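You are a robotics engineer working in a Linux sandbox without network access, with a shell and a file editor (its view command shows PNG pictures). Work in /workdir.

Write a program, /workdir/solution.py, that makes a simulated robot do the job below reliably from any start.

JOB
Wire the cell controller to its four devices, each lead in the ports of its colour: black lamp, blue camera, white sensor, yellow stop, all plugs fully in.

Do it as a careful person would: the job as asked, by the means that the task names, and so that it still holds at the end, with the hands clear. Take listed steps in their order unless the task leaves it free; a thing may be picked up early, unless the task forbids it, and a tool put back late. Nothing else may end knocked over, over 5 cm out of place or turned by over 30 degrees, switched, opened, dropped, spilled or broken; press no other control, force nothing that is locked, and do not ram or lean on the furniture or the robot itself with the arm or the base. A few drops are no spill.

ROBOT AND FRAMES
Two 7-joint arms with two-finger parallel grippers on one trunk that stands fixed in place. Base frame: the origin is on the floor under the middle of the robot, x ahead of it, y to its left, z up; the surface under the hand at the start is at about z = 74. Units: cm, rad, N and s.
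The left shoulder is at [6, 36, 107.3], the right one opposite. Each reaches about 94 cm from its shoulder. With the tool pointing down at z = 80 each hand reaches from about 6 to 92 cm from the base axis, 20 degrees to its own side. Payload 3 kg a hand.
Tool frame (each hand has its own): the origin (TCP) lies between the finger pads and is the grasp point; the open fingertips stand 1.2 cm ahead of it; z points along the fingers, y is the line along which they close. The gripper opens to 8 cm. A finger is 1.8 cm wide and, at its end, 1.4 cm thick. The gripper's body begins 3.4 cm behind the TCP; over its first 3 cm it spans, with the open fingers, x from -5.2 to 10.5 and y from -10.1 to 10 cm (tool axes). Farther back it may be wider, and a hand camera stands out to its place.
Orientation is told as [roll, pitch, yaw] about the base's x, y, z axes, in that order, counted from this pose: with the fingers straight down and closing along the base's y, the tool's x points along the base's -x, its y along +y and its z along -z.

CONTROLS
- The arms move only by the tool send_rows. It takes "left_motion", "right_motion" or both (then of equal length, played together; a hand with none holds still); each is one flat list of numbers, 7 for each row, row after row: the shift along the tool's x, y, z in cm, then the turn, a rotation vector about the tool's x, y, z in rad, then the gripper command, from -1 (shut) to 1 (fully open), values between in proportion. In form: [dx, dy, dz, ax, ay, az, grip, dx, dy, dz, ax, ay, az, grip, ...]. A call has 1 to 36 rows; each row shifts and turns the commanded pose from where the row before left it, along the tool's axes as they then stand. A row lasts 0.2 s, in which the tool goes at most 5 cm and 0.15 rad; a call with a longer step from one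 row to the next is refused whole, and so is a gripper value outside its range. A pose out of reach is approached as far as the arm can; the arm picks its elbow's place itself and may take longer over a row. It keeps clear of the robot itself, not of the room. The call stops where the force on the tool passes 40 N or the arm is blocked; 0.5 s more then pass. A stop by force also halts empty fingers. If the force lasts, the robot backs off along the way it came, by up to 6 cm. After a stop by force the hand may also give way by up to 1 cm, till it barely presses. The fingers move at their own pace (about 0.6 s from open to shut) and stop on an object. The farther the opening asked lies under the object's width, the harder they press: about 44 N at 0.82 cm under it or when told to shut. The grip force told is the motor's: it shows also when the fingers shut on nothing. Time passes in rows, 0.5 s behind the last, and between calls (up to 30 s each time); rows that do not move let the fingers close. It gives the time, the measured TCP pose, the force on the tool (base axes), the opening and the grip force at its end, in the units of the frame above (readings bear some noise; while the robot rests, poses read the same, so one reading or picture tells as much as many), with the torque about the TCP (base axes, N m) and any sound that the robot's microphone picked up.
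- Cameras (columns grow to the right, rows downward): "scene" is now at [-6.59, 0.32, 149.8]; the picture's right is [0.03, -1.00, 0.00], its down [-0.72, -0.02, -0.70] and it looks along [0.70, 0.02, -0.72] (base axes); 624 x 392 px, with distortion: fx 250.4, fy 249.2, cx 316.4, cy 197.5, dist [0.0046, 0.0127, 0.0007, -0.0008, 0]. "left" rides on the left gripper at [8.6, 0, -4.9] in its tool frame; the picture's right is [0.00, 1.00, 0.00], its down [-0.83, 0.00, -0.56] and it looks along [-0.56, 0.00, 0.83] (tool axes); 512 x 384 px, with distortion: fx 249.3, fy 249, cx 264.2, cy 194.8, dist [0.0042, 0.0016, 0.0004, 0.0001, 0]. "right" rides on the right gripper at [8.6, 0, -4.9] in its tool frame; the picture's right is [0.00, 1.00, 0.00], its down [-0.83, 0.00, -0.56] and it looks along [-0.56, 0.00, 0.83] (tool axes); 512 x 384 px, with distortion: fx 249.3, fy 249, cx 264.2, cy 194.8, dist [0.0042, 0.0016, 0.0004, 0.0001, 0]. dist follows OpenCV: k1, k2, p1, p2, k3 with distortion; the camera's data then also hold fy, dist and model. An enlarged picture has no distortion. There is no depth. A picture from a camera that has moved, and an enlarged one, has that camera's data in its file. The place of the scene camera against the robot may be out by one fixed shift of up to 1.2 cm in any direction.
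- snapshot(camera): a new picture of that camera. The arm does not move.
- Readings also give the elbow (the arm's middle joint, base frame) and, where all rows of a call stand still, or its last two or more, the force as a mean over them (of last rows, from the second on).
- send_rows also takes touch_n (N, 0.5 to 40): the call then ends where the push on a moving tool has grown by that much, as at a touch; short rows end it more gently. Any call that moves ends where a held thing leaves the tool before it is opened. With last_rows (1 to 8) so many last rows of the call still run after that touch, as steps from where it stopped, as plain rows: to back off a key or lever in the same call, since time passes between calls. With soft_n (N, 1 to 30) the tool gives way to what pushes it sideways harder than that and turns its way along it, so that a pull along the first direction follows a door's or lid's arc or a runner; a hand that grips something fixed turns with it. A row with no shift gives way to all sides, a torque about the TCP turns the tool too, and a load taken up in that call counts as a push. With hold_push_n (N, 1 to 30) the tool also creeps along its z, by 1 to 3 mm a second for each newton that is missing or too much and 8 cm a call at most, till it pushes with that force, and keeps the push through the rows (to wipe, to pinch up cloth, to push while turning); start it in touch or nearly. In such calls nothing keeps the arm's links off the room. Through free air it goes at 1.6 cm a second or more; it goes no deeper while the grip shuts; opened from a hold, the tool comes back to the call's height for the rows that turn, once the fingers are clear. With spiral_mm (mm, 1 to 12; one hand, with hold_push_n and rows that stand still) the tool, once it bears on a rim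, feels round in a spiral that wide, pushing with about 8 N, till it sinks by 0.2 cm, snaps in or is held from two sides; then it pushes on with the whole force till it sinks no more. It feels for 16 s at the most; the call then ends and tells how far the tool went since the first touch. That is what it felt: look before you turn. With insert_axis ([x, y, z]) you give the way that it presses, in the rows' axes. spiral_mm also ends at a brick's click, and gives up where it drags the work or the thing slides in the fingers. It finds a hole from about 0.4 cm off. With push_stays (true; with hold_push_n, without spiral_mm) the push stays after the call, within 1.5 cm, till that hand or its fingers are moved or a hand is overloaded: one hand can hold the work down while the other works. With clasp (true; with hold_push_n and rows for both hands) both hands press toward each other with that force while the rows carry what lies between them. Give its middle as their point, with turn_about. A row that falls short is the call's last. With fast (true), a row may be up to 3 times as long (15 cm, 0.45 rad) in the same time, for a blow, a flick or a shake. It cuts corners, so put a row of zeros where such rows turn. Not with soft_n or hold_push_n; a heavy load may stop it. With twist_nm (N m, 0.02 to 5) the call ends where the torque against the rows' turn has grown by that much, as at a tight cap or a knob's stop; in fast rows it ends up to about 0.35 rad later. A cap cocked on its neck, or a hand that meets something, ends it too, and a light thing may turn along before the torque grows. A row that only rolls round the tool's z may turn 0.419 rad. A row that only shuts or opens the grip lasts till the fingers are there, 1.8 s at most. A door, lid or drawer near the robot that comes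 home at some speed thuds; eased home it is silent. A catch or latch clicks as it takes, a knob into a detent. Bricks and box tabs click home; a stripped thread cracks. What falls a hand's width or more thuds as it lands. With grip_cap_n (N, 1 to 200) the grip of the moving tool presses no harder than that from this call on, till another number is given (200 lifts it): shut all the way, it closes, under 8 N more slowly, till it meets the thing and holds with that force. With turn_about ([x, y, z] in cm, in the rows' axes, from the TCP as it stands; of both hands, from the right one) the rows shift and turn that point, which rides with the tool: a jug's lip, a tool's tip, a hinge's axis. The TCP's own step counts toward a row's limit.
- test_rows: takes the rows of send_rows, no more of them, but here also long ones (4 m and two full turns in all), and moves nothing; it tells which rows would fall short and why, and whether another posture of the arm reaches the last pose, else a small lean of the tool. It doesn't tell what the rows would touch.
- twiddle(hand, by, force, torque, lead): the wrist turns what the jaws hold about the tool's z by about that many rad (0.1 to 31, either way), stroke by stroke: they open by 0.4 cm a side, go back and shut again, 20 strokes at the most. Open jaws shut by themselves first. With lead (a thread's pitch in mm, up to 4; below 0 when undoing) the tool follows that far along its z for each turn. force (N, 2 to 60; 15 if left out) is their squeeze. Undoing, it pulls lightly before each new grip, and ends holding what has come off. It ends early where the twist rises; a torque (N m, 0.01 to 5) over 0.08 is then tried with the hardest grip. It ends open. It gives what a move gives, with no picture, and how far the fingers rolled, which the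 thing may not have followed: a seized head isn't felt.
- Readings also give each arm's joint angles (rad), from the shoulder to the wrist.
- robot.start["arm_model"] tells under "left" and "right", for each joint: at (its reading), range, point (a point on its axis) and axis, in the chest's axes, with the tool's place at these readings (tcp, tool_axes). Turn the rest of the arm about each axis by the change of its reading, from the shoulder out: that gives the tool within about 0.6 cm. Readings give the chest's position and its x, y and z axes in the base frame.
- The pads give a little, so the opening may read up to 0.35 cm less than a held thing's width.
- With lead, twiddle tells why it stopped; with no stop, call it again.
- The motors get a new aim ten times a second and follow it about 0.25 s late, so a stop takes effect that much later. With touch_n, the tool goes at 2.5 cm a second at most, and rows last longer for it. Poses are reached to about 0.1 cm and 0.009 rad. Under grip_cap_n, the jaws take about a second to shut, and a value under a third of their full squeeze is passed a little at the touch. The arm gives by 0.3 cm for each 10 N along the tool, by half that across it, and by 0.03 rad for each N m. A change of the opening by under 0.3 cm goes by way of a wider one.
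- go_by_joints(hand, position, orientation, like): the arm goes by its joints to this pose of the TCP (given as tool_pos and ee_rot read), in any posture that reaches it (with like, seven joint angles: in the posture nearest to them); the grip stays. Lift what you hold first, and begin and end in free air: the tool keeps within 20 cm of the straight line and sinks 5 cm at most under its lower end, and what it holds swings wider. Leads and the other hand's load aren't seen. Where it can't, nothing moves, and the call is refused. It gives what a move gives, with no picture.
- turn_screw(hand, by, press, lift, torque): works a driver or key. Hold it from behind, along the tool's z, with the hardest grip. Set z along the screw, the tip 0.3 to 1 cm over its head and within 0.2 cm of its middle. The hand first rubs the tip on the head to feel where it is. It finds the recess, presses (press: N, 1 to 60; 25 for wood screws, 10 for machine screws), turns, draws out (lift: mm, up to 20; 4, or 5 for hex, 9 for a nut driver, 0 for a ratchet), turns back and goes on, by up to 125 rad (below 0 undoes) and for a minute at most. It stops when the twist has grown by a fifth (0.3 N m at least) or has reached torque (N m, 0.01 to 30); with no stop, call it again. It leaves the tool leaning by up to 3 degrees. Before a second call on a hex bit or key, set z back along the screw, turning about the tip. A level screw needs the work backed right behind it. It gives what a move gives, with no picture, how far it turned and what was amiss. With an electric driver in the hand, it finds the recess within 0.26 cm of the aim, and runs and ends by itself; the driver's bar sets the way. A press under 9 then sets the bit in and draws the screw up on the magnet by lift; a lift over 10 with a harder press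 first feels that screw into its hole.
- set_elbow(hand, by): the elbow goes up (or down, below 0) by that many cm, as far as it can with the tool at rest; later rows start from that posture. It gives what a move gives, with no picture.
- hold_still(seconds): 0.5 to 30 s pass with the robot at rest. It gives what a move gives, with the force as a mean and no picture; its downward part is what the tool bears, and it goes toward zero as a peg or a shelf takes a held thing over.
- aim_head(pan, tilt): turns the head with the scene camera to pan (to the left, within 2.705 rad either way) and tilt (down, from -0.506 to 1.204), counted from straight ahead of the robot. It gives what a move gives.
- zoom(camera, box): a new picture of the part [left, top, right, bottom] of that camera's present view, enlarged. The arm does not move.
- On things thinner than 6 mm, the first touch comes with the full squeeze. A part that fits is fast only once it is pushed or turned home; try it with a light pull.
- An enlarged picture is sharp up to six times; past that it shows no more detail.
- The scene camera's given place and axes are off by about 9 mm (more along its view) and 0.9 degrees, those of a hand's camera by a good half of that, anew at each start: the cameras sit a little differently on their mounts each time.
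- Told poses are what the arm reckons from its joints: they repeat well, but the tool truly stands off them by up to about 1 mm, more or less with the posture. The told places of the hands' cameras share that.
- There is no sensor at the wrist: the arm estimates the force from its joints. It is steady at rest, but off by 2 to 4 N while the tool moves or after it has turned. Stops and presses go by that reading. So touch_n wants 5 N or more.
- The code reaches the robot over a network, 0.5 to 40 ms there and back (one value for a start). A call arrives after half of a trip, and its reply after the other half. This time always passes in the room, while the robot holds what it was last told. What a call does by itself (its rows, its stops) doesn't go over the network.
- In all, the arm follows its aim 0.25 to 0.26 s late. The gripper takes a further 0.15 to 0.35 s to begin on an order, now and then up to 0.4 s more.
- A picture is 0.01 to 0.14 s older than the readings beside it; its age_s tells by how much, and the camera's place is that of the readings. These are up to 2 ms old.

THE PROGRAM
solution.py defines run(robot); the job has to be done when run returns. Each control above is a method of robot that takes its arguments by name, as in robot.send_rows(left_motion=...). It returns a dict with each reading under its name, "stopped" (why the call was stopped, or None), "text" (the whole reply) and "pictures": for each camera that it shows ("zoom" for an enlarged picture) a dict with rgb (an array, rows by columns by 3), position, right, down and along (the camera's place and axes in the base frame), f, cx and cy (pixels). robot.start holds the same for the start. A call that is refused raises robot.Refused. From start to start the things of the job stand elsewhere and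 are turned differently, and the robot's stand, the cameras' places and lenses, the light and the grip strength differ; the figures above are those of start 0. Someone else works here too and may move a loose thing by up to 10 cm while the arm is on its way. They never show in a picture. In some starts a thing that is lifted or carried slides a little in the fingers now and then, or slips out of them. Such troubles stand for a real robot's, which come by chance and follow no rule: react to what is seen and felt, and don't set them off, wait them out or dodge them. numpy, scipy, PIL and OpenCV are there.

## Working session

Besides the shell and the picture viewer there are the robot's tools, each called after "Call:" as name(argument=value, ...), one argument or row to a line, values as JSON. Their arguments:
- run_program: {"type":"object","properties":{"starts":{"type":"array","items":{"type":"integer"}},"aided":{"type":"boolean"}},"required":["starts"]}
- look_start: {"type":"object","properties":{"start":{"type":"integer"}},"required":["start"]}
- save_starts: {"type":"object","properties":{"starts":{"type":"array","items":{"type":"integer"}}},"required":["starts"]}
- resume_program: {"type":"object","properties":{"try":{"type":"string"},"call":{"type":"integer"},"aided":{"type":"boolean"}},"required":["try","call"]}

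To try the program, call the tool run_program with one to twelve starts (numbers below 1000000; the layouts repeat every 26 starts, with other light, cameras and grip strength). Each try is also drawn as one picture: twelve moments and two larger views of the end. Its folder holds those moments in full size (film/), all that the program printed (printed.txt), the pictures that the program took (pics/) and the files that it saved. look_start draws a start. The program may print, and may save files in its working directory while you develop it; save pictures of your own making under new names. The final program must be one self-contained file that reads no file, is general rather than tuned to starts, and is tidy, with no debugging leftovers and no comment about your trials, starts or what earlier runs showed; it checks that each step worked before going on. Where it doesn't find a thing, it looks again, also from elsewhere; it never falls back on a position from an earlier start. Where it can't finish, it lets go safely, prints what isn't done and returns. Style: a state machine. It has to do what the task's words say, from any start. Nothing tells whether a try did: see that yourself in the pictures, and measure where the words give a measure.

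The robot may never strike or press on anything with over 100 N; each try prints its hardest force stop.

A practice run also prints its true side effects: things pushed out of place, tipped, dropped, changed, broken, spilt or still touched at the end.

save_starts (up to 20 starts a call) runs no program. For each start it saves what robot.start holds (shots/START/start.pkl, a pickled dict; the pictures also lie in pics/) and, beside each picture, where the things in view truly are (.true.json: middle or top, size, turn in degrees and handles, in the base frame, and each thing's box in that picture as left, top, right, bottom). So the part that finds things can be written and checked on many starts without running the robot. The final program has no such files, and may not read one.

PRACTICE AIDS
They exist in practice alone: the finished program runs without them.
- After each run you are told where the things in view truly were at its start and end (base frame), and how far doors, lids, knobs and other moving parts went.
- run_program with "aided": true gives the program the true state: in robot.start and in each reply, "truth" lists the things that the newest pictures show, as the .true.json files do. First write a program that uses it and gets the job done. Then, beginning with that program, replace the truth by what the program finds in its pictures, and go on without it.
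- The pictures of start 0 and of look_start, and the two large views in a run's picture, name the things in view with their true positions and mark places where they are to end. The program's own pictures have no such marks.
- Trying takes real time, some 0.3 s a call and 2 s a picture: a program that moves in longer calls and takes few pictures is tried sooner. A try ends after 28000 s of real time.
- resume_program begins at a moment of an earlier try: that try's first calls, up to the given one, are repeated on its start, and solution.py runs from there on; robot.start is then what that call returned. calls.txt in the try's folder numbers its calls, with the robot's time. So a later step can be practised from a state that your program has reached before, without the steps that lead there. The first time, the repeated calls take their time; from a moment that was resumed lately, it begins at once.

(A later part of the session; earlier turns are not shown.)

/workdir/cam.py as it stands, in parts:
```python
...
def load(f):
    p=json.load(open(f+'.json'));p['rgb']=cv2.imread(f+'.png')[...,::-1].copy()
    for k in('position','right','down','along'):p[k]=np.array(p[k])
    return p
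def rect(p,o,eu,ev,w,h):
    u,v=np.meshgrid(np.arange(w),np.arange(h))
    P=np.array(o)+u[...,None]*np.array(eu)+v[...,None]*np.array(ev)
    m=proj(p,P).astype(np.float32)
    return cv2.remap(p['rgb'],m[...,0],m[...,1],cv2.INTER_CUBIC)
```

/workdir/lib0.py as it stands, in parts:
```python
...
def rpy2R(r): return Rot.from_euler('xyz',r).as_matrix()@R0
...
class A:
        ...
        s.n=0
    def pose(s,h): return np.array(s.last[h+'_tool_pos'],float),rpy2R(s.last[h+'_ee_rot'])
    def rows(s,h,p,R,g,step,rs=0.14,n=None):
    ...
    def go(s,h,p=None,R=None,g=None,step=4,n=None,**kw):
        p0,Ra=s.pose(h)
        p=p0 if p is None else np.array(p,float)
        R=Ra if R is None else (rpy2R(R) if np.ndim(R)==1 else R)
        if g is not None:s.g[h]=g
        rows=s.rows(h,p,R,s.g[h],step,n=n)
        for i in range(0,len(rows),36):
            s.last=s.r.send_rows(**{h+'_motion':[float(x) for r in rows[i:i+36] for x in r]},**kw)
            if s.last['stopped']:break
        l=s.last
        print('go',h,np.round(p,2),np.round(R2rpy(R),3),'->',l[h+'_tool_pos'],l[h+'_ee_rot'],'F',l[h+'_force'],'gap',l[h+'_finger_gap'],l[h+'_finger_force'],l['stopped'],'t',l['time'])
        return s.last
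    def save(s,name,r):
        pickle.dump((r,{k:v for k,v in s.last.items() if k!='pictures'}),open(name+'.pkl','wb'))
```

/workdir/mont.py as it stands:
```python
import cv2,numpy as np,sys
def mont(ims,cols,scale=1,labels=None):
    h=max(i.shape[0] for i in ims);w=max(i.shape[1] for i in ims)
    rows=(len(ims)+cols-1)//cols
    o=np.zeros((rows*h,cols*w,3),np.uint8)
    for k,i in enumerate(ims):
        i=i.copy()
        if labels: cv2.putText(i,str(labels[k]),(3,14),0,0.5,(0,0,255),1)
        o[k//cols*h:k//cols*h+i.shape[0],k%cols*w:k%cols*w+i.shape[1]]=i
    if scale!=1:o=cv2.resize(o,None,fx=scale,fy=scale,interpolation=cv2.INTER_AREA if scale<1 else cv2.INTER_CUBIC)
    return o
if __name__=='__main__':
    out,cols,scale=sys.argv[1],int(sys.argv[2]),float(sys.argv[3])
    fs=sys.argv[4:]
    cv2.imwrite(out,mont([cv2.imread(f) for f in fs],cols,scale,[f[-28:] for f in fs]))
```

View /workdir/v/a.png

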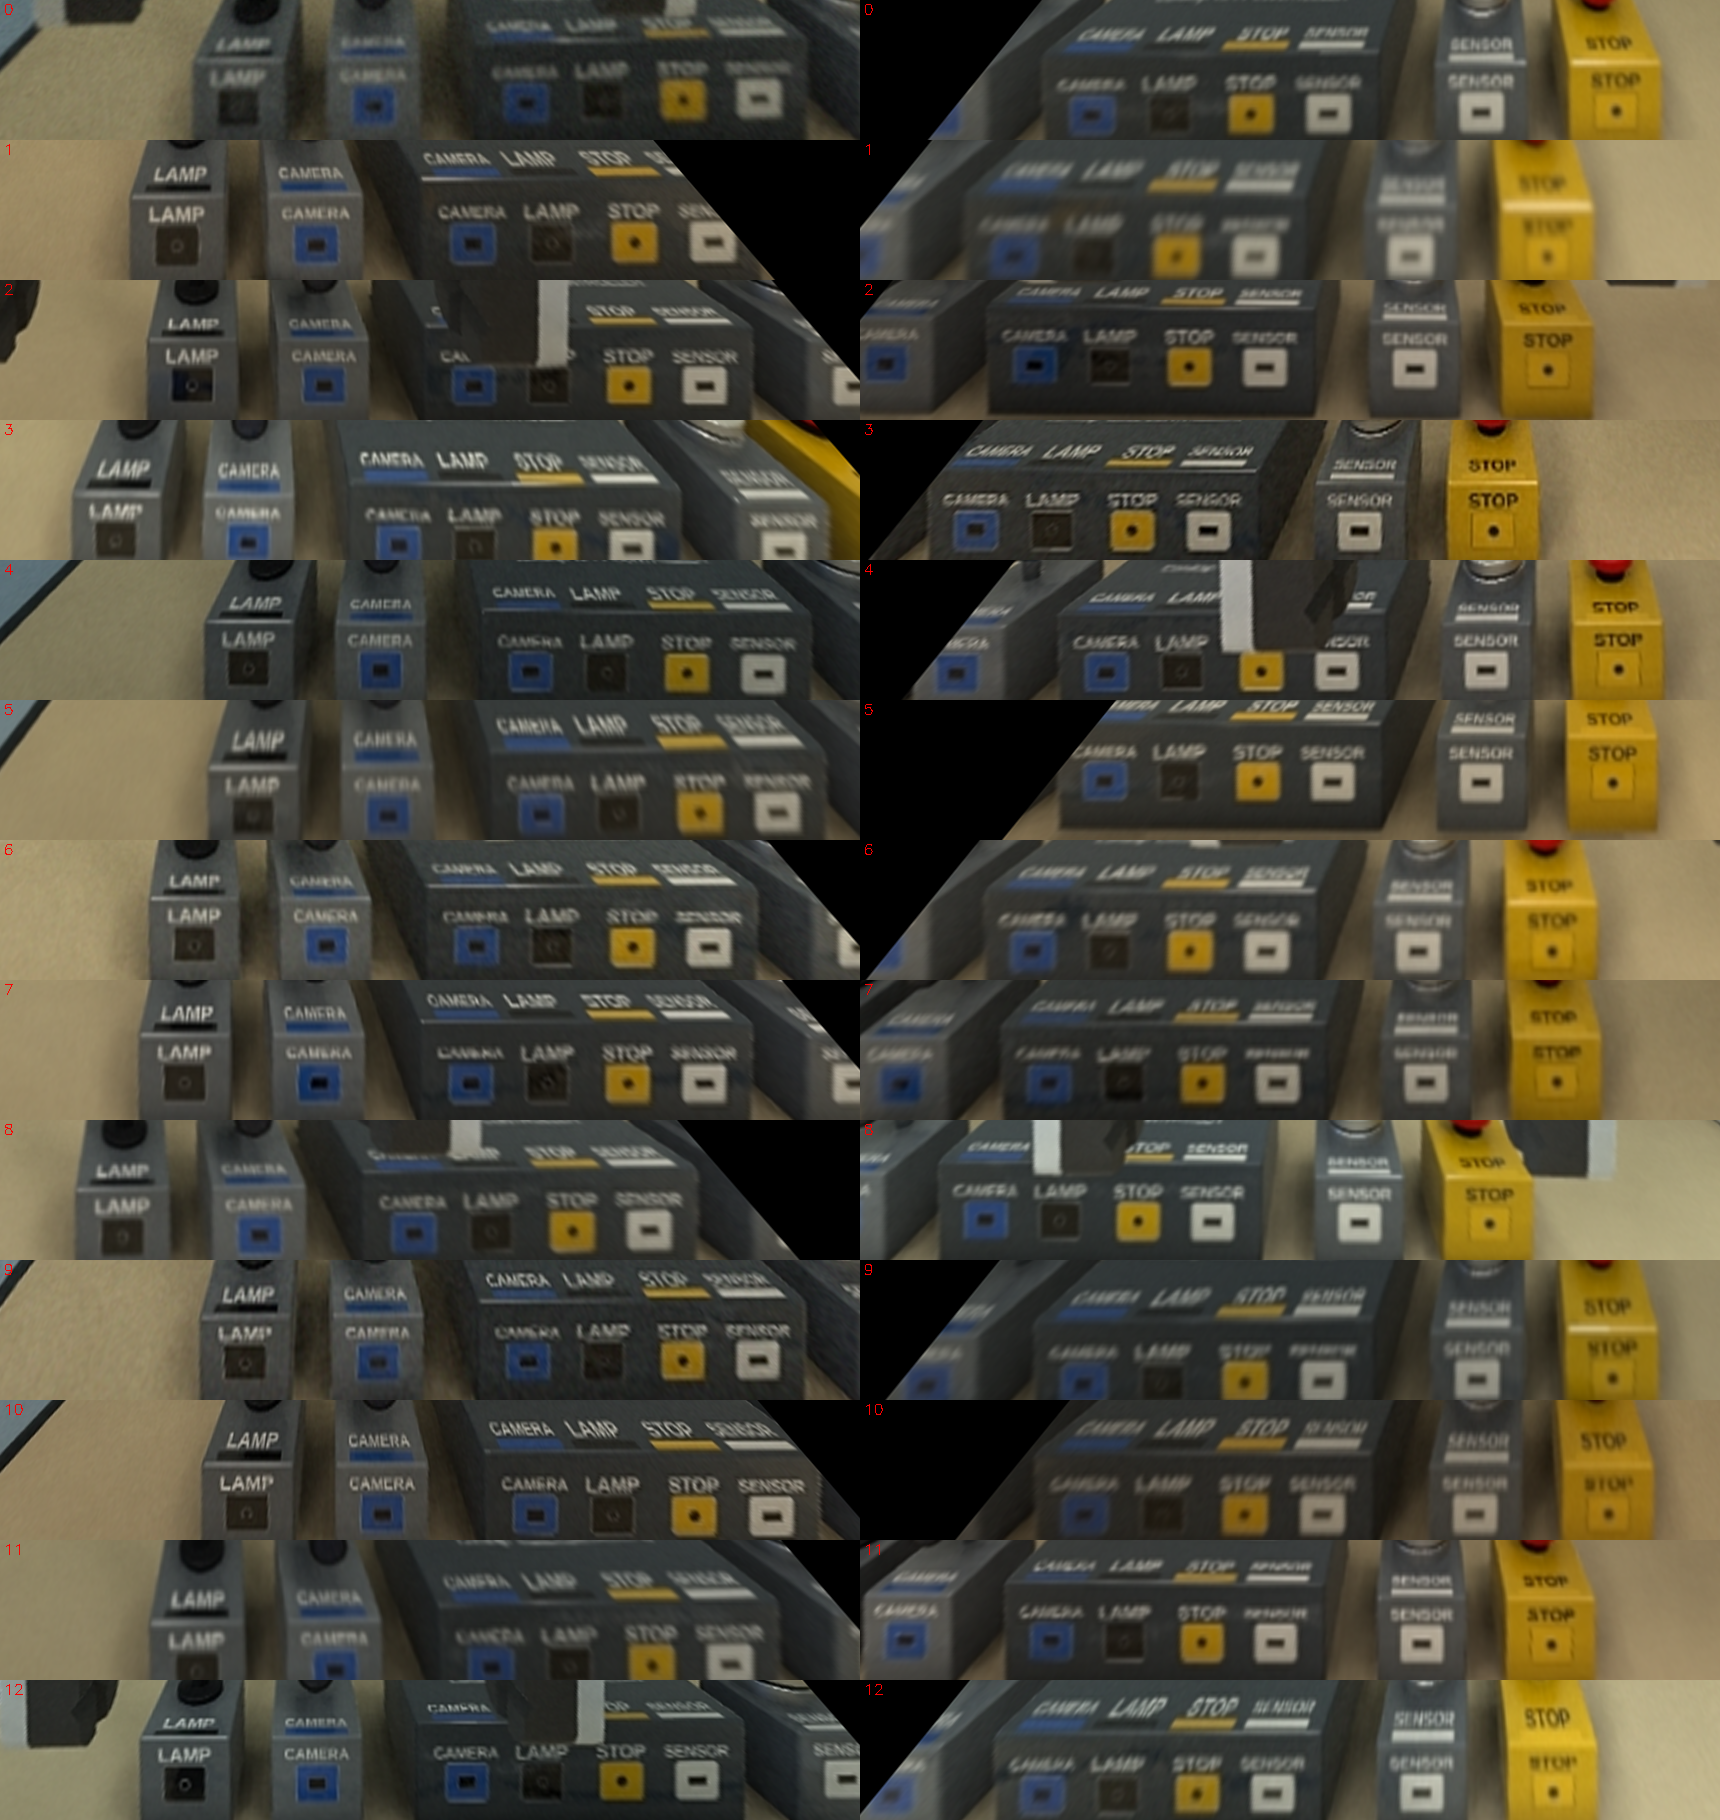

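```bash
cd /workdir; cat lib0.py > solution.py; cat >> solution.py <<'E'
def run(robot):
    a=A(robot)
    yaw=np.radians(93);P=-0.22
    ax=np.array([np.cos(yaw),np.sin(yaw),0])
    c=np.array([56.5,9.8,74.7])-ax*0.15-ax*0.3
    a.go('right',[58,-30,95],[0,0,0])
    a.go('left',c+[0,0,10],[0,P,yaw],g=0)
    robot.snapshot(camera='left')
    a.go('left',c+[0,0,3],[0,P,yaw])
    robot.snapshot(camera='left')
    a.go('left',c+[0,0,0.8],[0,P,yaw],step=1,touch_n=8)
    robot.snapshot(camera='left')
    robot.zoom(camera='left',box=[180,250,350,380])
    r=a.go('left',g=-1);print(r['text'])
    robot.zoom(camera='left',box=[180,250,350,380])
    a.go('left',c+[0,0,5],[0,P,yaw],step=2)
    robot.zoom(camera='left',box=[180,250,350,380])
    a.go('left',[60,15,78.8],[0,P,0],step=2)
    robot.snapshot(camera='left')
    robot.zoom(camera='left',box=[180,250,350,380])
    a.go('right',[58,-12,82],[0,-0.5,1.57])
    robot.snapshot(camera='right')
    robot.zoom(camera='right',box=[150,200,390,380])
    a.go('left',[70,15,78.8],[0,P,0],step=2)
    robot.snapshot(camera='left')
    robot.zoom(camera='left',box=[180,250,350,380])
    a.go('right',[64,-12,86],[0,-0.8,1.57])
    robot.snapshot(camera='right')
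    robot.zoom(camera='right',box=[80,160,340,380])
E
```

```text
(no output)
```

Call:
run_program(
  starts=[0],
)

```text
start 0: the program ran to its end; ended at 18 s after 24 calls; force stops 0; side effects: cell blue lead a is still touched; picture: runs/004_start0/film.png
truly, at the start (base frame, cm): yellow lead middle [52.5, 7.5, 74.3]; yellow plug middle [58.3, 31.8, 74.7], turned -14.0 degrees; yellow plug middle [46.3, -16.7, 74.7], turned 166.0 degrees; blue lead middle [57.7, -14.3, 74.3]; blue plug middle [56.5, 9.8, 74.7], turned 3.0 degrees; blue plug middle [59.3, -38.4, 74.7], turned -177.0 degrees; black lead middle [65.3, 5.3, 74.3]; black plug middle [65.1, 29.3, 74.7], turned 0.0 degrees; black plug middle [65.1, -18.6, 74.7], turned 180.0 degrees; white lead middle [72.6, 1.4, 74.3]; white plug middle [73.6, 25.4, 74.7], turned -2.0 degrees; white plug middle [72.1, -22.5, 74.7], turned 178.0 degrees; thumb nut middle [67.5, -56.5, 74.7], turned 90.0 degrees; palm cover middle [57.0, -57.9, 74.4], turned -2.0 degrees; thumb nut middle [73.7, -56.5, 74.7], turned 90.0 degrees
truly, at the end (base frame, cm): yellow lead middle [52.5, 7.5, 74.3]; yellow plug middle [58.3, 31.8, 74.7], turned -14.0 degrees; yellow plug middle [46.3, -16.7, 74.7], turned 166.0 degrees; blue lead middle [57.5, -0.7, 75.1]; blue plug middle [70.4, 15.0, 77.9], turned -89.0 degrees; blue plug middle [56.3, -23.9, 74.7], turned -171.0 degrees; black lead middle [65.3, 5.3, 74.3]; black plug middle [65.1, 29.3, 74.7], turned 0.0 degrees; black plug middle [65.1, -18.6, 74.7], turned 180.0 degrees; white lead middle [72.6, 1.4, 74.3]; white plug middle [73.6, 25.4, 74.7], turned -2.0 degrees
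go right [ 58. -30.  95.] [0. 0. 0.] -> [57.98, -30.04, 95.02] [0.002, -0.001, 0.002] F [-1.3, 0.5, 1.1] gap 8.01 0.1 None t 1.1
go left [56.52  9.35 84.7 ] [ 0.    -0.22   1.623] -> [56.57, 9.36, 84.77] [0.002, -0.22, 1.626] F [2.9, -1.4, -4.2] gap 4.0 0.1 None t 4.1
go left [56.52  9.35 77.7 ] [ 0.    -0.22   1.623] -> [56.48, 9.31, 77.59] [0.0, -0.22, 1.625] F [2.3, -3.1, -5.7] gap 4.0 0.1 None t 5.2
go left [56.52  9.35 75.5 ] [ 0.    -0.22   1.623] -> [56.6, 9.36, 75.57] [0.0, -0.22, 1.616] F [-0.6, 0.5, 0.7] gap 4.0 0.0 None t 6.5
go left [56.6   9.36 75.57] [-0.    -0.22   1.616] -> [56.6, 9.38, 75.55] [0.0, -0.22, 1.616] F [-0.9, 0.0, 0.2] gap 1.62 44.4 None t 7.7
time: 7.7
left_tool_pos: [56.6, 9.38, 75.55]
left_ee_rot: [0.0, -0.22, 1.616]
left_force: [-0.9, 0.0, 0.2]
left_mean force: [-0.97, 0.18, 0.29]
left_torque: [-0.1, -0.07, 0.13]
left_finger_gap: 1.62
left_finger_force: 44.4
left_joint angles: [1.183, 0.819, -0.648, 1.984, 0.483, 0.667, 1.874]
left_elbow: [20.99, 12.4, 124.1]
right_tool_pos: [57.97, -30.03, 95.0]
right_ee_rot: [0.0, -0.001, 0.002]
right_force: [-2.2, 0.8, 1.1]
right_mean force: [-2.17, 0.81, 1.05]
right_torque: [-0.03, -0.27, -0.18]
right_finger_gap: 8.01
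right_finger_force: 0.1
right_joint angles: [0.072, 0.094, 0.044, 2.293, -0.007, 0.754, 0.117]
right_elbow: [17.09, -34.91, 138.01]
left joints allow a turn about the tool's z of: [6.283, -0.524]
chest position: [-0.02, -0.01, 107.31]
chest axes: [[1.0, 0.0, 0.0], [0.0, 1.0, 0.0], [0.0, 0.0, 1.0]]
head pan, tilt: [0.033, 0.798]
go left [56.52  9.35 79.7 ] [ 0.    -0.22   1.623] -> [56.46, 9.3, 79.67] [0.0, -0.22, 1.625] F [0.9, -0.3, 0.0] gap 1.62 43.4 None t 8.8
go left [60.  15.  78.8] [ 0.   -0.22  0.  ] -> [60.02, 15.06, 78.84] [0.002, -0.229, 0.005] F [-1.3, 2.6, 3.4] gap 1.62 43.9 None t 11.9
go right [ 58. -12.  82.] [ 0.   -0.5   1.57] -> [58.01, -12.04, 82.01] [-0.003, -0.497, 1.569] F [-2.3, -1.7, 0.2] gap 8.01 0.1 None t 14.9
go left [70.  15.  78.8] [ 0.   -0.22  0.  ] -> [70.01, 15.03, 78.78] [0.002, -0.22, -0.001] F [-2.7, 4.1, 3.8] gap 1.62 44.1 None t 16.5
go right [ 64. -12.  86.] [-0.   -0.8   1.57] -> [64.06, -11.98, 86.06] [-0.002, -0.799, 1.574] F [-2.1, -1.5, 0.2] gap 8.01 0.1 None t 17.6
```

```bash
cd /workdir; d=$(ls -d runs/* | tail -1); cat $d/printed.txt; python3 mont.py v/a.png 4 1 $(ls $d/pics/*.png | tail -n +4)
```

```text
go right [ 58. -30.  95.] [0. 0. 0.] -> [57.98, -30.04, 95.02] [0.002, -0.001, 0.002] F [-1.3, 0.5, 1.1] gap 8.01 0.1 None t 1.1
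go left [56.52  9.35 84.7 ] [ 0.    -0.22   1.623] -> [56.57, 9.36, 84.77] [0.002, -0.22, 1.626] F [2.9, -1.4, -4.2] gap 4.0 0.1 None t 4.1
go left [56.52  9.35 77.7 ] [ 0.    -0.22   1.623] -> [56.48, 9.31, 77.59] [0.0, -0.22, 1.625] F [2.3, -3.1, -5.7] gap 4.0 0.1 None t 5.2
go left [56.52  9.35 75.5 ] [ 0.    -0.22   1.623] -> [56.6, 9.36, 75.57] [0.0, -0.22, 1.616] F [-0.6, 0.5, 0.7] gap 4.0 0.0 None t 6.5
go left [56.6   9.36 75.57] [-0.    -0.22   1.616] -> [56.6, 9.38, 75.55] [0.0, -0.22, 1.616] F [-0.9, 0.0, 0.2] gap 1.62 44.4 None t 7.7
time: 7.7
left_tool_pos: [56.6, 9.38, 75.55]
left_ee_rot: [0.0, -0.22, 1.616]
left_force: [-0.9, 0.0, 0.2]
left_mean force: [-0.97, 0.18, 0.29]
left_torque: [-0.1, -0.07, 0.13]
left_finger_gap: 1.62
left_finger_force: 44.4
left_joint angles: [1.183, 0.819, -0.648, 1.984, 0.483, 0.667, 1.874]
left_elbow: [20.99, 12.4, 124.1]
right_tool_pos: [57.97, -30.03, 95.0]
right_ee_rot: [0.0, -0.001, 0.002]
right_force: [-2.2, 0.8, 1.1]
right_mean force: [-2.17, 0.81, 1.05]
right_torque: [-0.03, -0.27, -0.18]
right_finger_gap: 8.01
right_finger_force: 0.1
right_joint angles: [0.072, 0.094, 0.044, 2.293, -0.007, 0.754, 0.117]
right_elbow: [17.09, -34.91, 138.01]
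left joints allow a turn about the tool's z of: [6.283, -0.524]
chest position: [-0.02, -0.01, 107.31]
chest axes: [[1.0, 0.0, 0.0], [0.0, 1.0, 0.0], [0.0, 0.0, 1.0]]
head pan, tilt: [0.033, 0.798]
go left [56.52  9.35 79.7 ] [ 0.    -0.22   1.623] -> [56.46, 9.3, 79.67] [0.0, -0.22, 1.625] F [0.9, -0.3, 0.0] gap 1.62 43.4 None t 8.8
go left [60.  15.  78.8] [ 0.   -0.22  0.  ] -> [60.02, 15.06, 78.84] [0.002, -0.229, 0.005] F [-1.3, 2.6, 3.4] gap 1.62 43.9 None t 11.9
go right [ 58. -12.  82.] [ 0.   -0.5   1.57] -> [58.01, -12.04, 82.01] [-0.003, -0.497, 1.569] F [-2.3, -1.7, 0.2] gap 8.01 0.1 None t 14.9
go left [70.  15.  78.8] [ 0.   -0.22  0.  ] -> [70.01, 15.03, 78.78] [0.002, -0.22, -0.001] F [-2.7, 4.1, 3.8] gap 1.62 44.1 None t 16.5
go right [ 64. -12.  86.] [-0.   -0.8   1.57] -> [64.06, -11.98, 86.06] [-0.002, -0.799, 1.574] F [-2.1, -1.5, 0.2] gap 8.01 0.1 None t 17.6
```

View /workdir/v/a.png

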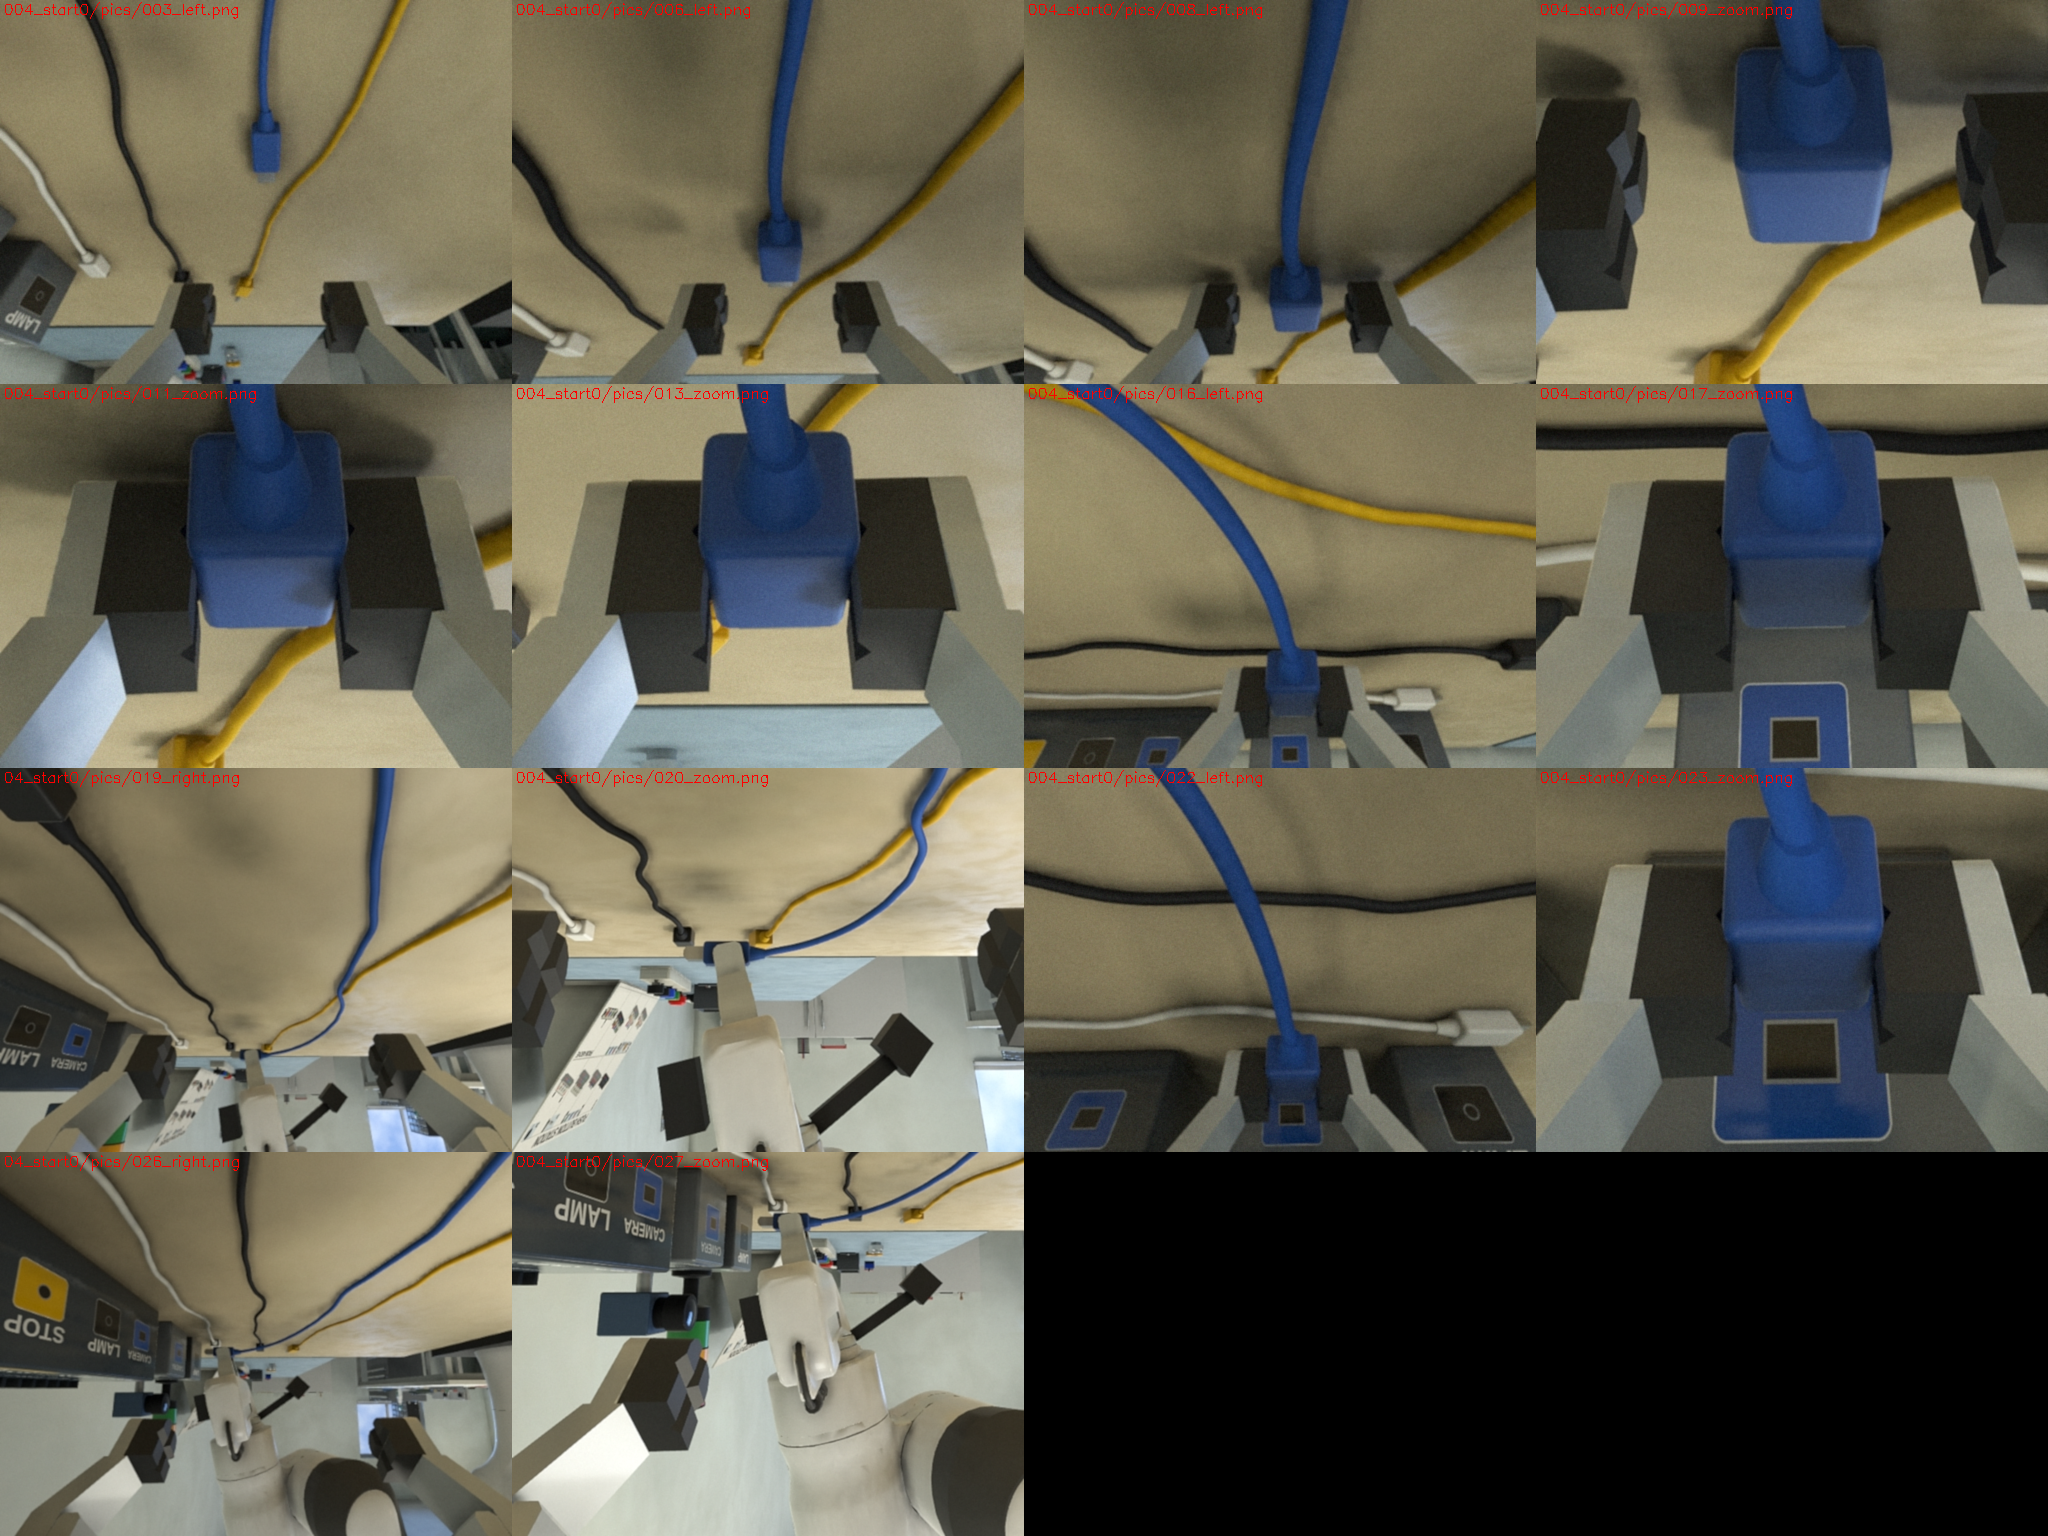

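```bash
cd /workdir; cat >> cam.py <<'E'
def grid(im,u0,du,v0,dv,step=1):
    im=np.ascontiguousarray(im[...,::-1]);h,w=im.shape[:2];o=im.copy()
    for k in np.arange(np.ceil(min(u0,u0+du*w)/step),max(u0,u0+du*w)/step):
        x=int(round((k*step-u0)/du));cv2.line(o,(x,0),(x,h),(0,255,0),1);cv2.putText(im,'%g'%(k*step),(x+1,h-4),0,0.4,(0,0,255),1);cv2.putText(o,'%g'%(k*step),(x+1,h-4),0,0.4,(0,0,255),1)
    for k in np.arange(np.ceil(min(v0,v0+dv*h)/step),max(v0,v0+dv*h)/step):
        y=int(round((k*step-v0)/dv));cv2.line(o,(0,y),(w,y),(0,255,0),1);cv2.putText(im,'%g'%(k*step),(1,y-1),0,0.4,(0,0,255),1);cv2.putText(o,'%g'%(k*step),(1,y-1),0,0.4,(0,0,255),1)
    return cv2.addWeighted(im,.75,o,.25,0)
E
python3 - <<'E'
from cam import *
from lib0 import *
from mont import mont
d='runs/004_start0/pics/'
p=load(d+'020_zoom');T=np.array([60.02, 15.06, 78.84]);R=rpy2R([0.002, -0.225, 0.005])
s=.025
a=grid(rect(p,T+R@[-8,0,-14],R[:,0]*s,R[:,2]*s,880,720),-8,s,-14,s)
p=load(d+'027_zoom')
b=grid(rect(p,[64,15,92],[s,0,0],[0,0,-s],880,720),64,s,92,-s)
p=load('runs/003_start0/pics/008_zoom');s=.008
c=grid(rect(p,[69.5,-26,74.7],[0,s,0],[s,0,0],880,600),-26,s,69.5,s,.5)
p=load('runs/004_start0/pics/022_left');s=.025
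e=grid(rect(p,[77,28,84],[0,-s,0],[0,0,-s],1100,500),28,-s,84,-s,1)
cv2.imwrite('v/a.png',mont([a,b,c,e],2))
E
```

```text
(no output)
```

View /workdir/v/a.png

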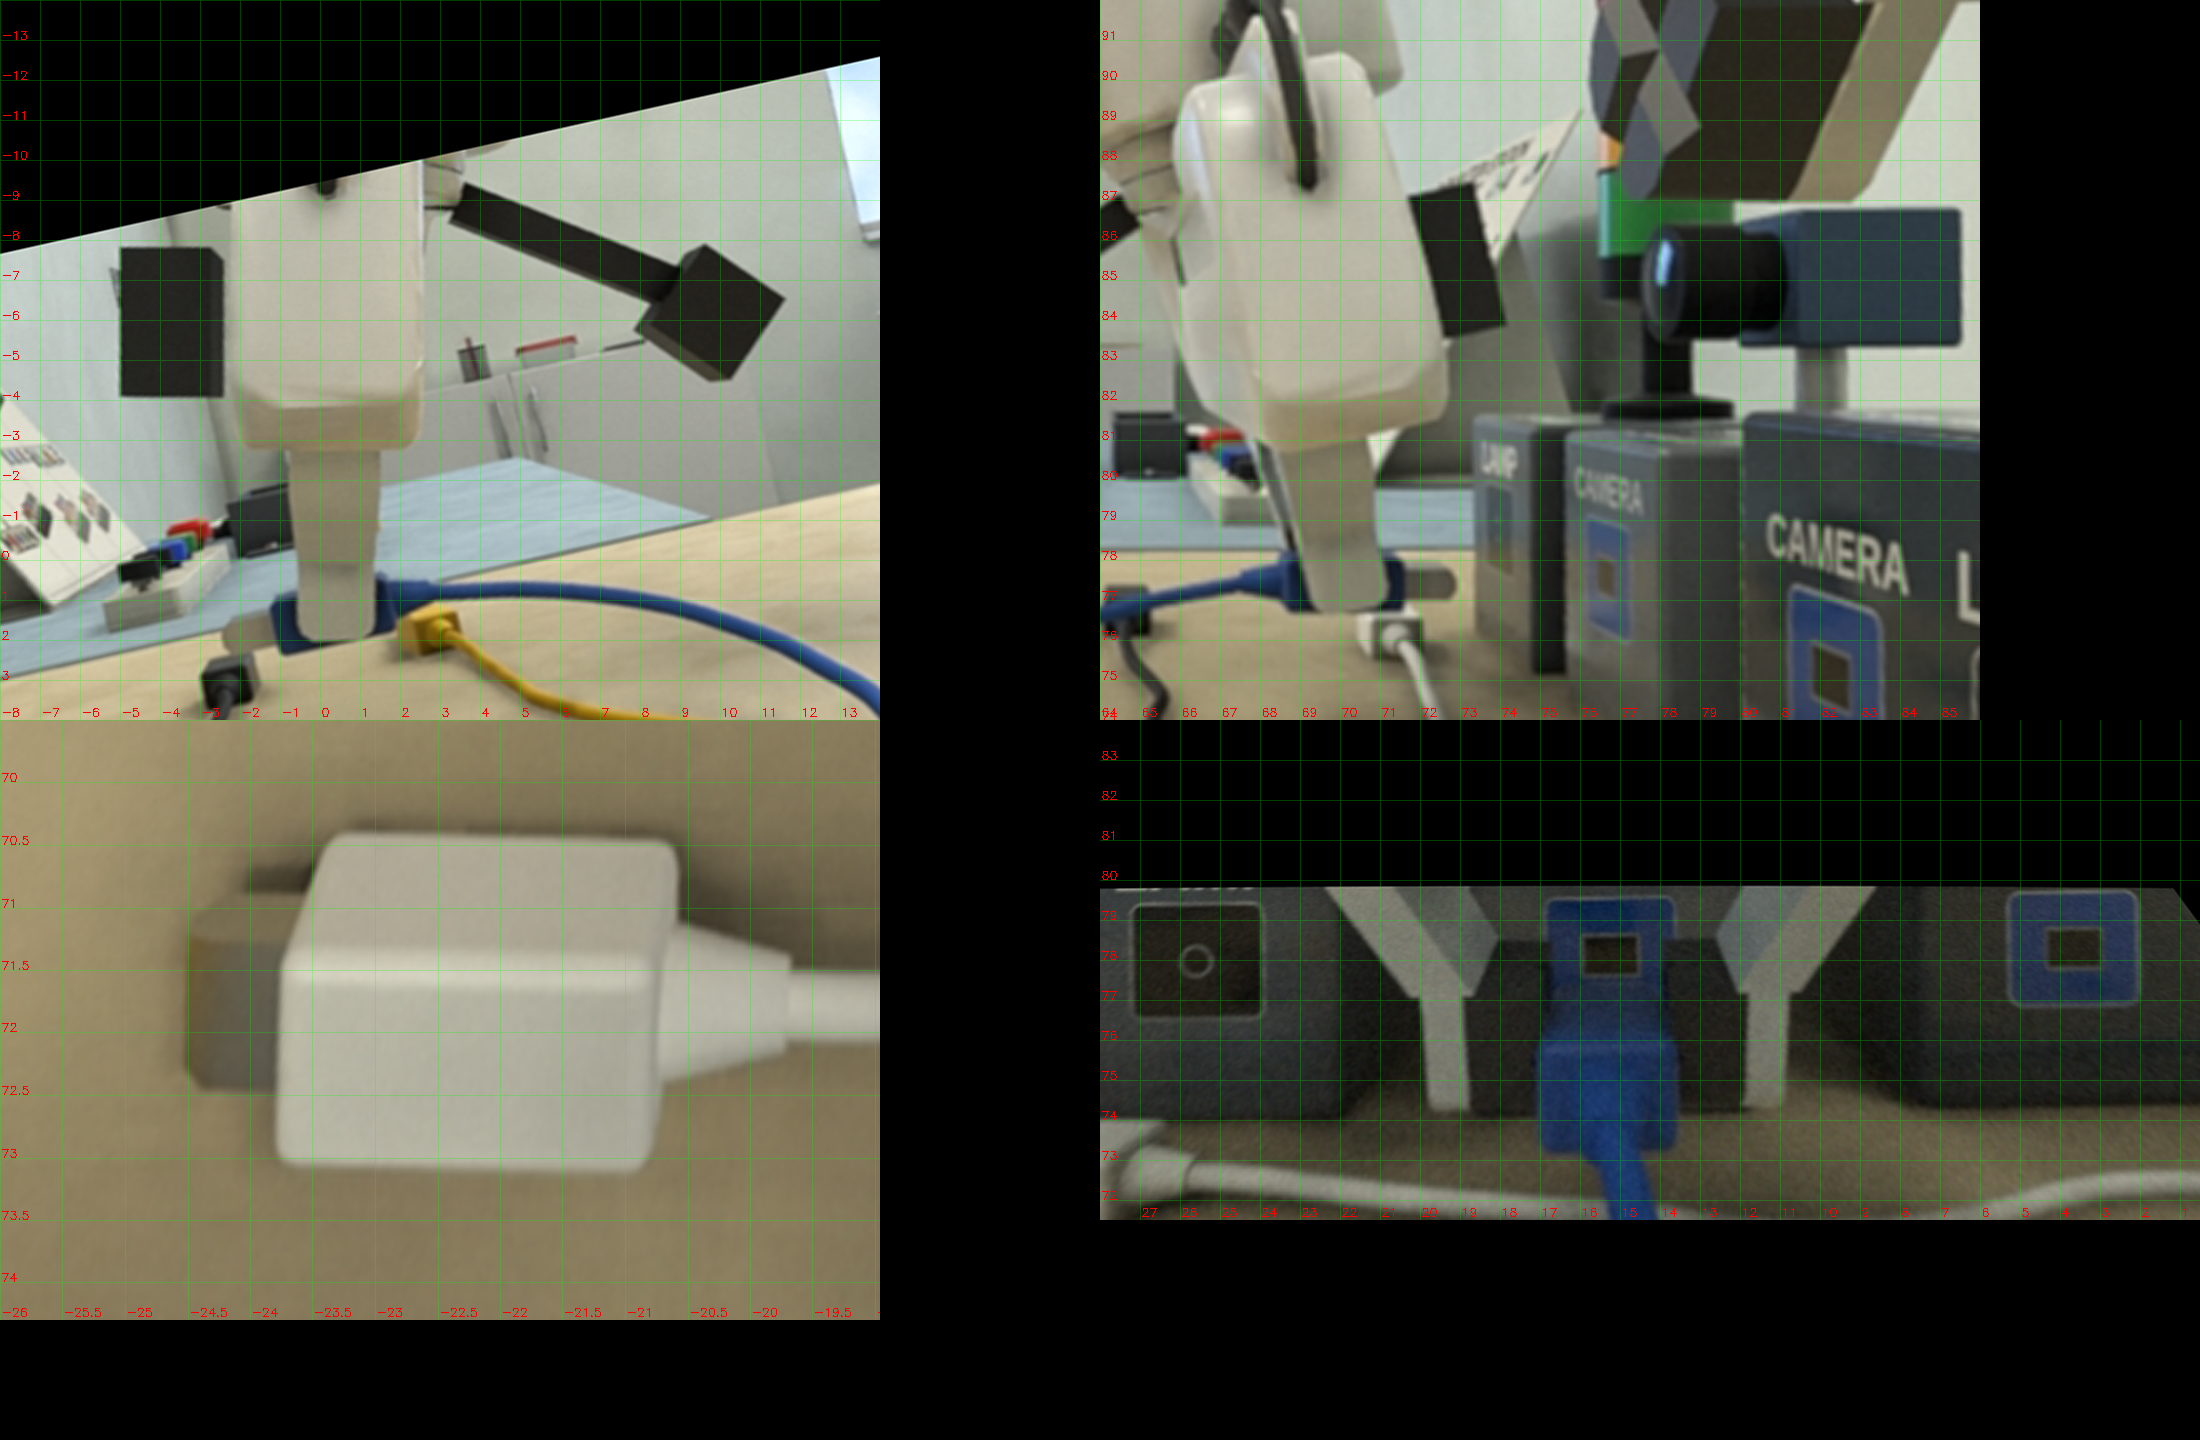

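```bash
cd /workdir; python3 - <<'E'
s=open('lib0.py').read()
s=s.replace("""    def pose(s,h): return np.array(s.last[h+'_tool_pos'],float),rpy2R(s.last[h+'_ee_rot'])""","""    def meas(s,h): return np.array(s.last[h+'_tool_pos'],float),rpy2R(s.last[h+'_ee_rot'])
    def pose(s,h): return s.cmd[h]""")
s=s.replace("""        l=s.last
""","""        l=s.last
        s.cmd[h]=s.meas(h) if (l['stopped'] or 'hold_push_n' in kw or 'soft_n' in kw) else (p,R)
        ex={k:v for k,v in l.items() if not k.startswith(('left','right','chest','head')) and k not in('text','time','stopped','truth','pictures')}
        if ex:print('   EXTRA',ex)
""")
s=s.replace("    def save(","""    def zoom(s,h,P,size,name=None):
        p,R=s.meas(h);c=p+R@[8.6,0,-4.9];q=np.array([[0,1,0],[-.8268,0,-.5625],[-.5625,0,.8268]])@R.T@(np.array(P)-c)
        k=s.r.start['pictures'].get(h) or dict(f=249.3,cx=264.2,cy=194.8)
        u,v=k['f']*q[0]/q[2]+k['cx'],k['f']*q[1]/q[2]+k['cy'];w=k['f']*size/q[2]/2
        u=np.clip(u,w,512-w);v=np.clip(v,.75*w,384-.75*w)
        r=s.r.zoom(camera=h,box=[float(x) for x in(u-w,v-.75*w,u+w,v+.75*w)])
        if 'truth' in r: print('   ',[(t['name'][:3],t['centre'],t['yaw'],t['tilt']) for t in r['truth'] if 'plug' in t['name'] and np.linalg.norm(np.array(t['centre'])-P)<8])
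        return r
    def save(""")
open('lib0.py','w').write(s)
E
cat lib0.py > solution.py; cat >> solution.py <<'E'
def run(robot):
    a=A(robot)
    yaw=np.radians(93);P=-0.45
    ax=np.array([np.cos(yaw),np.sin(yaw),0])
    c=np.array([56.5,9.8,74.7])-ax*0.15-ax*0.5
    a.go('right',[62,-10,84],[0,-0.8,1.57])
    a.go('left',c+[0,0,6],[0,P,yaw],g=-0.1)
    a.go('left',c+[0,0,0.9],[0,P,yaw],step=1,touch_n=8)
    r=a.go('left',g=-1)
    a.go('left',c+[0,0,5],[0,P,yaw],step=2)
    a.go('left',[66,15,78.9],[0,P,0],step=2)
    a.go('left',[73,15,78.9],[0,P,0],step=2)
    robot.zoom(camera='left',box=[180,250,350,380])
    a.zoom('right',[76,15,81],18)
    for x in [73.6,73.9,74.2,74.5,74.8,75.0,75.2,75.4,75.6]:
        r=a.go('left',[x,15,78.9],[0,P,0],step=.2)
        if np.linalg.norm(r['left_force'])>25:break
    a.zoom('right',[76,15,81],18)
    a.zoom('right',[76,15,78],8)
    robot.zoom(camera='left',box=[180,250,350,380])
    for x in [75.1,74.9,74.7,74.5,74.3,74.0,73.5,73]:
        r=a.go('left',[x,15,78.9],[0,P,0],step=.2)
    robot.zoom(camera='left',box=[180,250,350,380])
    a.zoom('right',[76,15,78],8)
E
```

```text
(no output)
```

Call:
run_program(
  starts=[0],
  aided=true,
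)

```text
start 0: the program ran to its end; ended at 31 s after 31 calls; force stops 0; side effects: cell blue lead a is still touched; picture: runs/005_start0/film.png
truly, at the start (base frame, cm): yellow lead middle [52.5, 7.5, 74.3]; yellow plug middle [58.3, 31.8, 74.7], turned -14.0 degrees; yellow plug middle [46.3, -16.7, 74.7], turned 166.0 degrees; blue lead middle [57.7, -14.3, 74.3]; blue plug middle [56.5, 9.8, 74.7], turned 3.0 degrees; blue plug middle [59.3, -38.4, 74.7], turned -177.0 degrees; black lead middle [65.3, 5.3, 74.3]; black plug middle [65.1, 29.3, 74.7], turned 0.0 degrees; black plug middle [65.1, -18.6, 74.7], turned 180.0 degrees; white lead middle [72.6, 1.4, 74.3]; white plug middle [73.6, 25.4, 74.7], turned -2.0 degrees; white plug middle [72.1, -22.5, 74.7], turned 178.0 degrees; thumb nut middle [67.5, -56.5, 74.7], turned 90.0 degrees; palm cover middle [57.0, -57.9, 74.4], turned -2.0 degrees; thumb nut middle [73.7, -56.5, 74.7], turned 90.0 degrees
truly, at the end (base frame, cm): yellow lead middle [52.5, 7.5, 74.3]; yellow plug middle [58.3, 31.8, 74.7], turned -14.0 degrees; yellow plug middle [46.3, -16.7, 74.7], turned 166.0 degrees; blue lead middle [60.4, -0.2, 75.0]; blue plug middle [73.7, 15.0, 78.0], turned -90.0 degrees; blue plug middle [57.1, -23.4, 74.7], turned -179.0 degrees; black lead middle [65.3, 5.3, 74.3]; black plug middle [65.1, 29.3, 74.7], turned 0.0 degrees; black plug middle [65.1, -18.6, 74.7], turned 180.0 degrees; white lead middle [72.6, 1.4, 74.3]; white plug middle [73.6, 25.4, 74.7], turned -2.0 degrees; white plug middle [72.1, -22.5, 74.7], turned 178.0 degrees
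6 15.  78.9] [ 0.   -0.45  0.  ] -> [73.55, 14.98, 78.82] [0.002, -0.45, 0.002] F [-2.3, 3.2, 3.2] gap 1.62 44.1 None t 16.4
go left [73.9 15.  78.9] [ 0.   -0.45  0.  ] -> [73.85, 14.96, 78.81] [0.002, -0.45, 0.002] F [-1.4, 2.4, 3.0] gap 1.62 44.7 None t 17.3
go left [74.2 15.  78.9] [ 0.   -0.45  0.  ] -> [74.09, 14.97, 78.83] [0.002, -0.449, 0.001] F [-6.0, 3.0, 3.8] gap 1.62 43.6 None t 18.2
go left [74.5 15.  78.9] [ 0.   -0.45  0.  ] -> [74.36, 14.98, 78.82] [0.002, -0.449, 0.001] F [-6.5, 2.8, 2.8] gap 1.62 44.4 None t 19.1
go left [74.8 15.  78.9] [ 0.   -0.45  0.  ] -> [74.53, 14.97, 78.83] [0.003, -0.447, 0.001] F [-12.1, 3.4, 4.4] gap 1.62 44.0 None t 20.1
go left [75.  15.  78.9] [ 0.   -0.45  0.  ] -> [74.76, 14.97, 78.81] [0.003, -0.447, 0.001] F [-10.9, 2.6, 3.4] gap 1.62 43.7 None t 21.0
   EXTRA {'heard': 'snap'}
go left [75.2 15.  78.9] [ 0.   -0.45  0.  ] -> [74.96, 14.98, 78.81] [0.003, -0.447, 0.001] F [-11.6, 3.0, 4.7] gap 1.62 44.1 None t 21.9
go left [75.4 15.  78.9] [ 0.   -0.45  0.  ] -> [74.99, 14.98, 78.82] [0.003, -0.445, 0.0] F [-18.6, 4.1, 6.3] gap 1.62 43.6 None t 22.8
go left [75.6 15.  78.9] [ 0.   -0.45  0.  ] -> [75.0, 14.98, 78.82] [0.003, -0.443, -0.002] F [-23.8, 4.5, 7.2] gap 1.62 43.9 None t 23.5
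    [('blu', [75.6, 15.0, 78.0], -89.0, 90)]
    [('blu', [75.6, 15.0, 78.0], -89.0, 90)]
go left [75.1 15.  78.9] [ 0.   -0.45  0.  ] -> [75.0, 14.99, 78.81] [0.003, -0.449, 0.0] F [-7.8, 2.5, 3.7] gap 1.62 43.8 None t 24.7
go left [74.9 15.  78.9] [ 0.   -0.45  0.  ] -> [74.99, 14.99, 78.81] [0.002, -0.45, 0.0] F [-1.9, 1.7, 2.4] gap 1.62 43.4 None t 25.4
go left [74.7 15.  78.9] [ 0.   -0.45  0.  ] -> [74.98, 14.99, 78.8] [0.0, -0.452, 0.002] F [4.3, 1.2, 1.1] gap 1.62 44.1 None t 26.3
go left [74.5 15.  78.9] [ 0.   -0.45  0.  ] -> [74.84, 15.0, 78.8] [0.0, -0.454, 0.002] F [7.5, 1.0, 0.4] gap 1.62 44.0 None t 27.2
go left [74.3 15.  78.9] [ 0.   -0.45  0.  ] -> [74.68, 15.0, 78.81] [0.0, -0.454, 0.002] F [7.8, 1.0, 0.3] gap 1.62 44.3 None t 28.1
go left [74.  15.  78.9] [ 0.   -0.45  0.  ] -> [74.17, 15.02, 78.81] [0.002, -0.452, 0.002] F [2.4, 2.1, 2.6] gap 1.62 44.2 None t 29.0
   EXTRA {'heard': 'pop'}
go left [73.5 15.  78.9] [ 0.   -0.45  0.  ] -> [73.51, 15.02, 78.77] [0.002, -0.45, 0.002] F [0.0, 3.1, 2.2] gap 1.62 44.2 None t 30.1
go left [73.  15.  78.9] [ 0.   -0.45  0.  ] -> [73.06, 14.97, 78.85] [0.002, -0.452, 0.002] F [0.1, 3.3, 2.3] gap 1.62 44.0 None t 31.3
    [('blu', [73.7, 15.0, 78.0], -90.0, 90)]
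```

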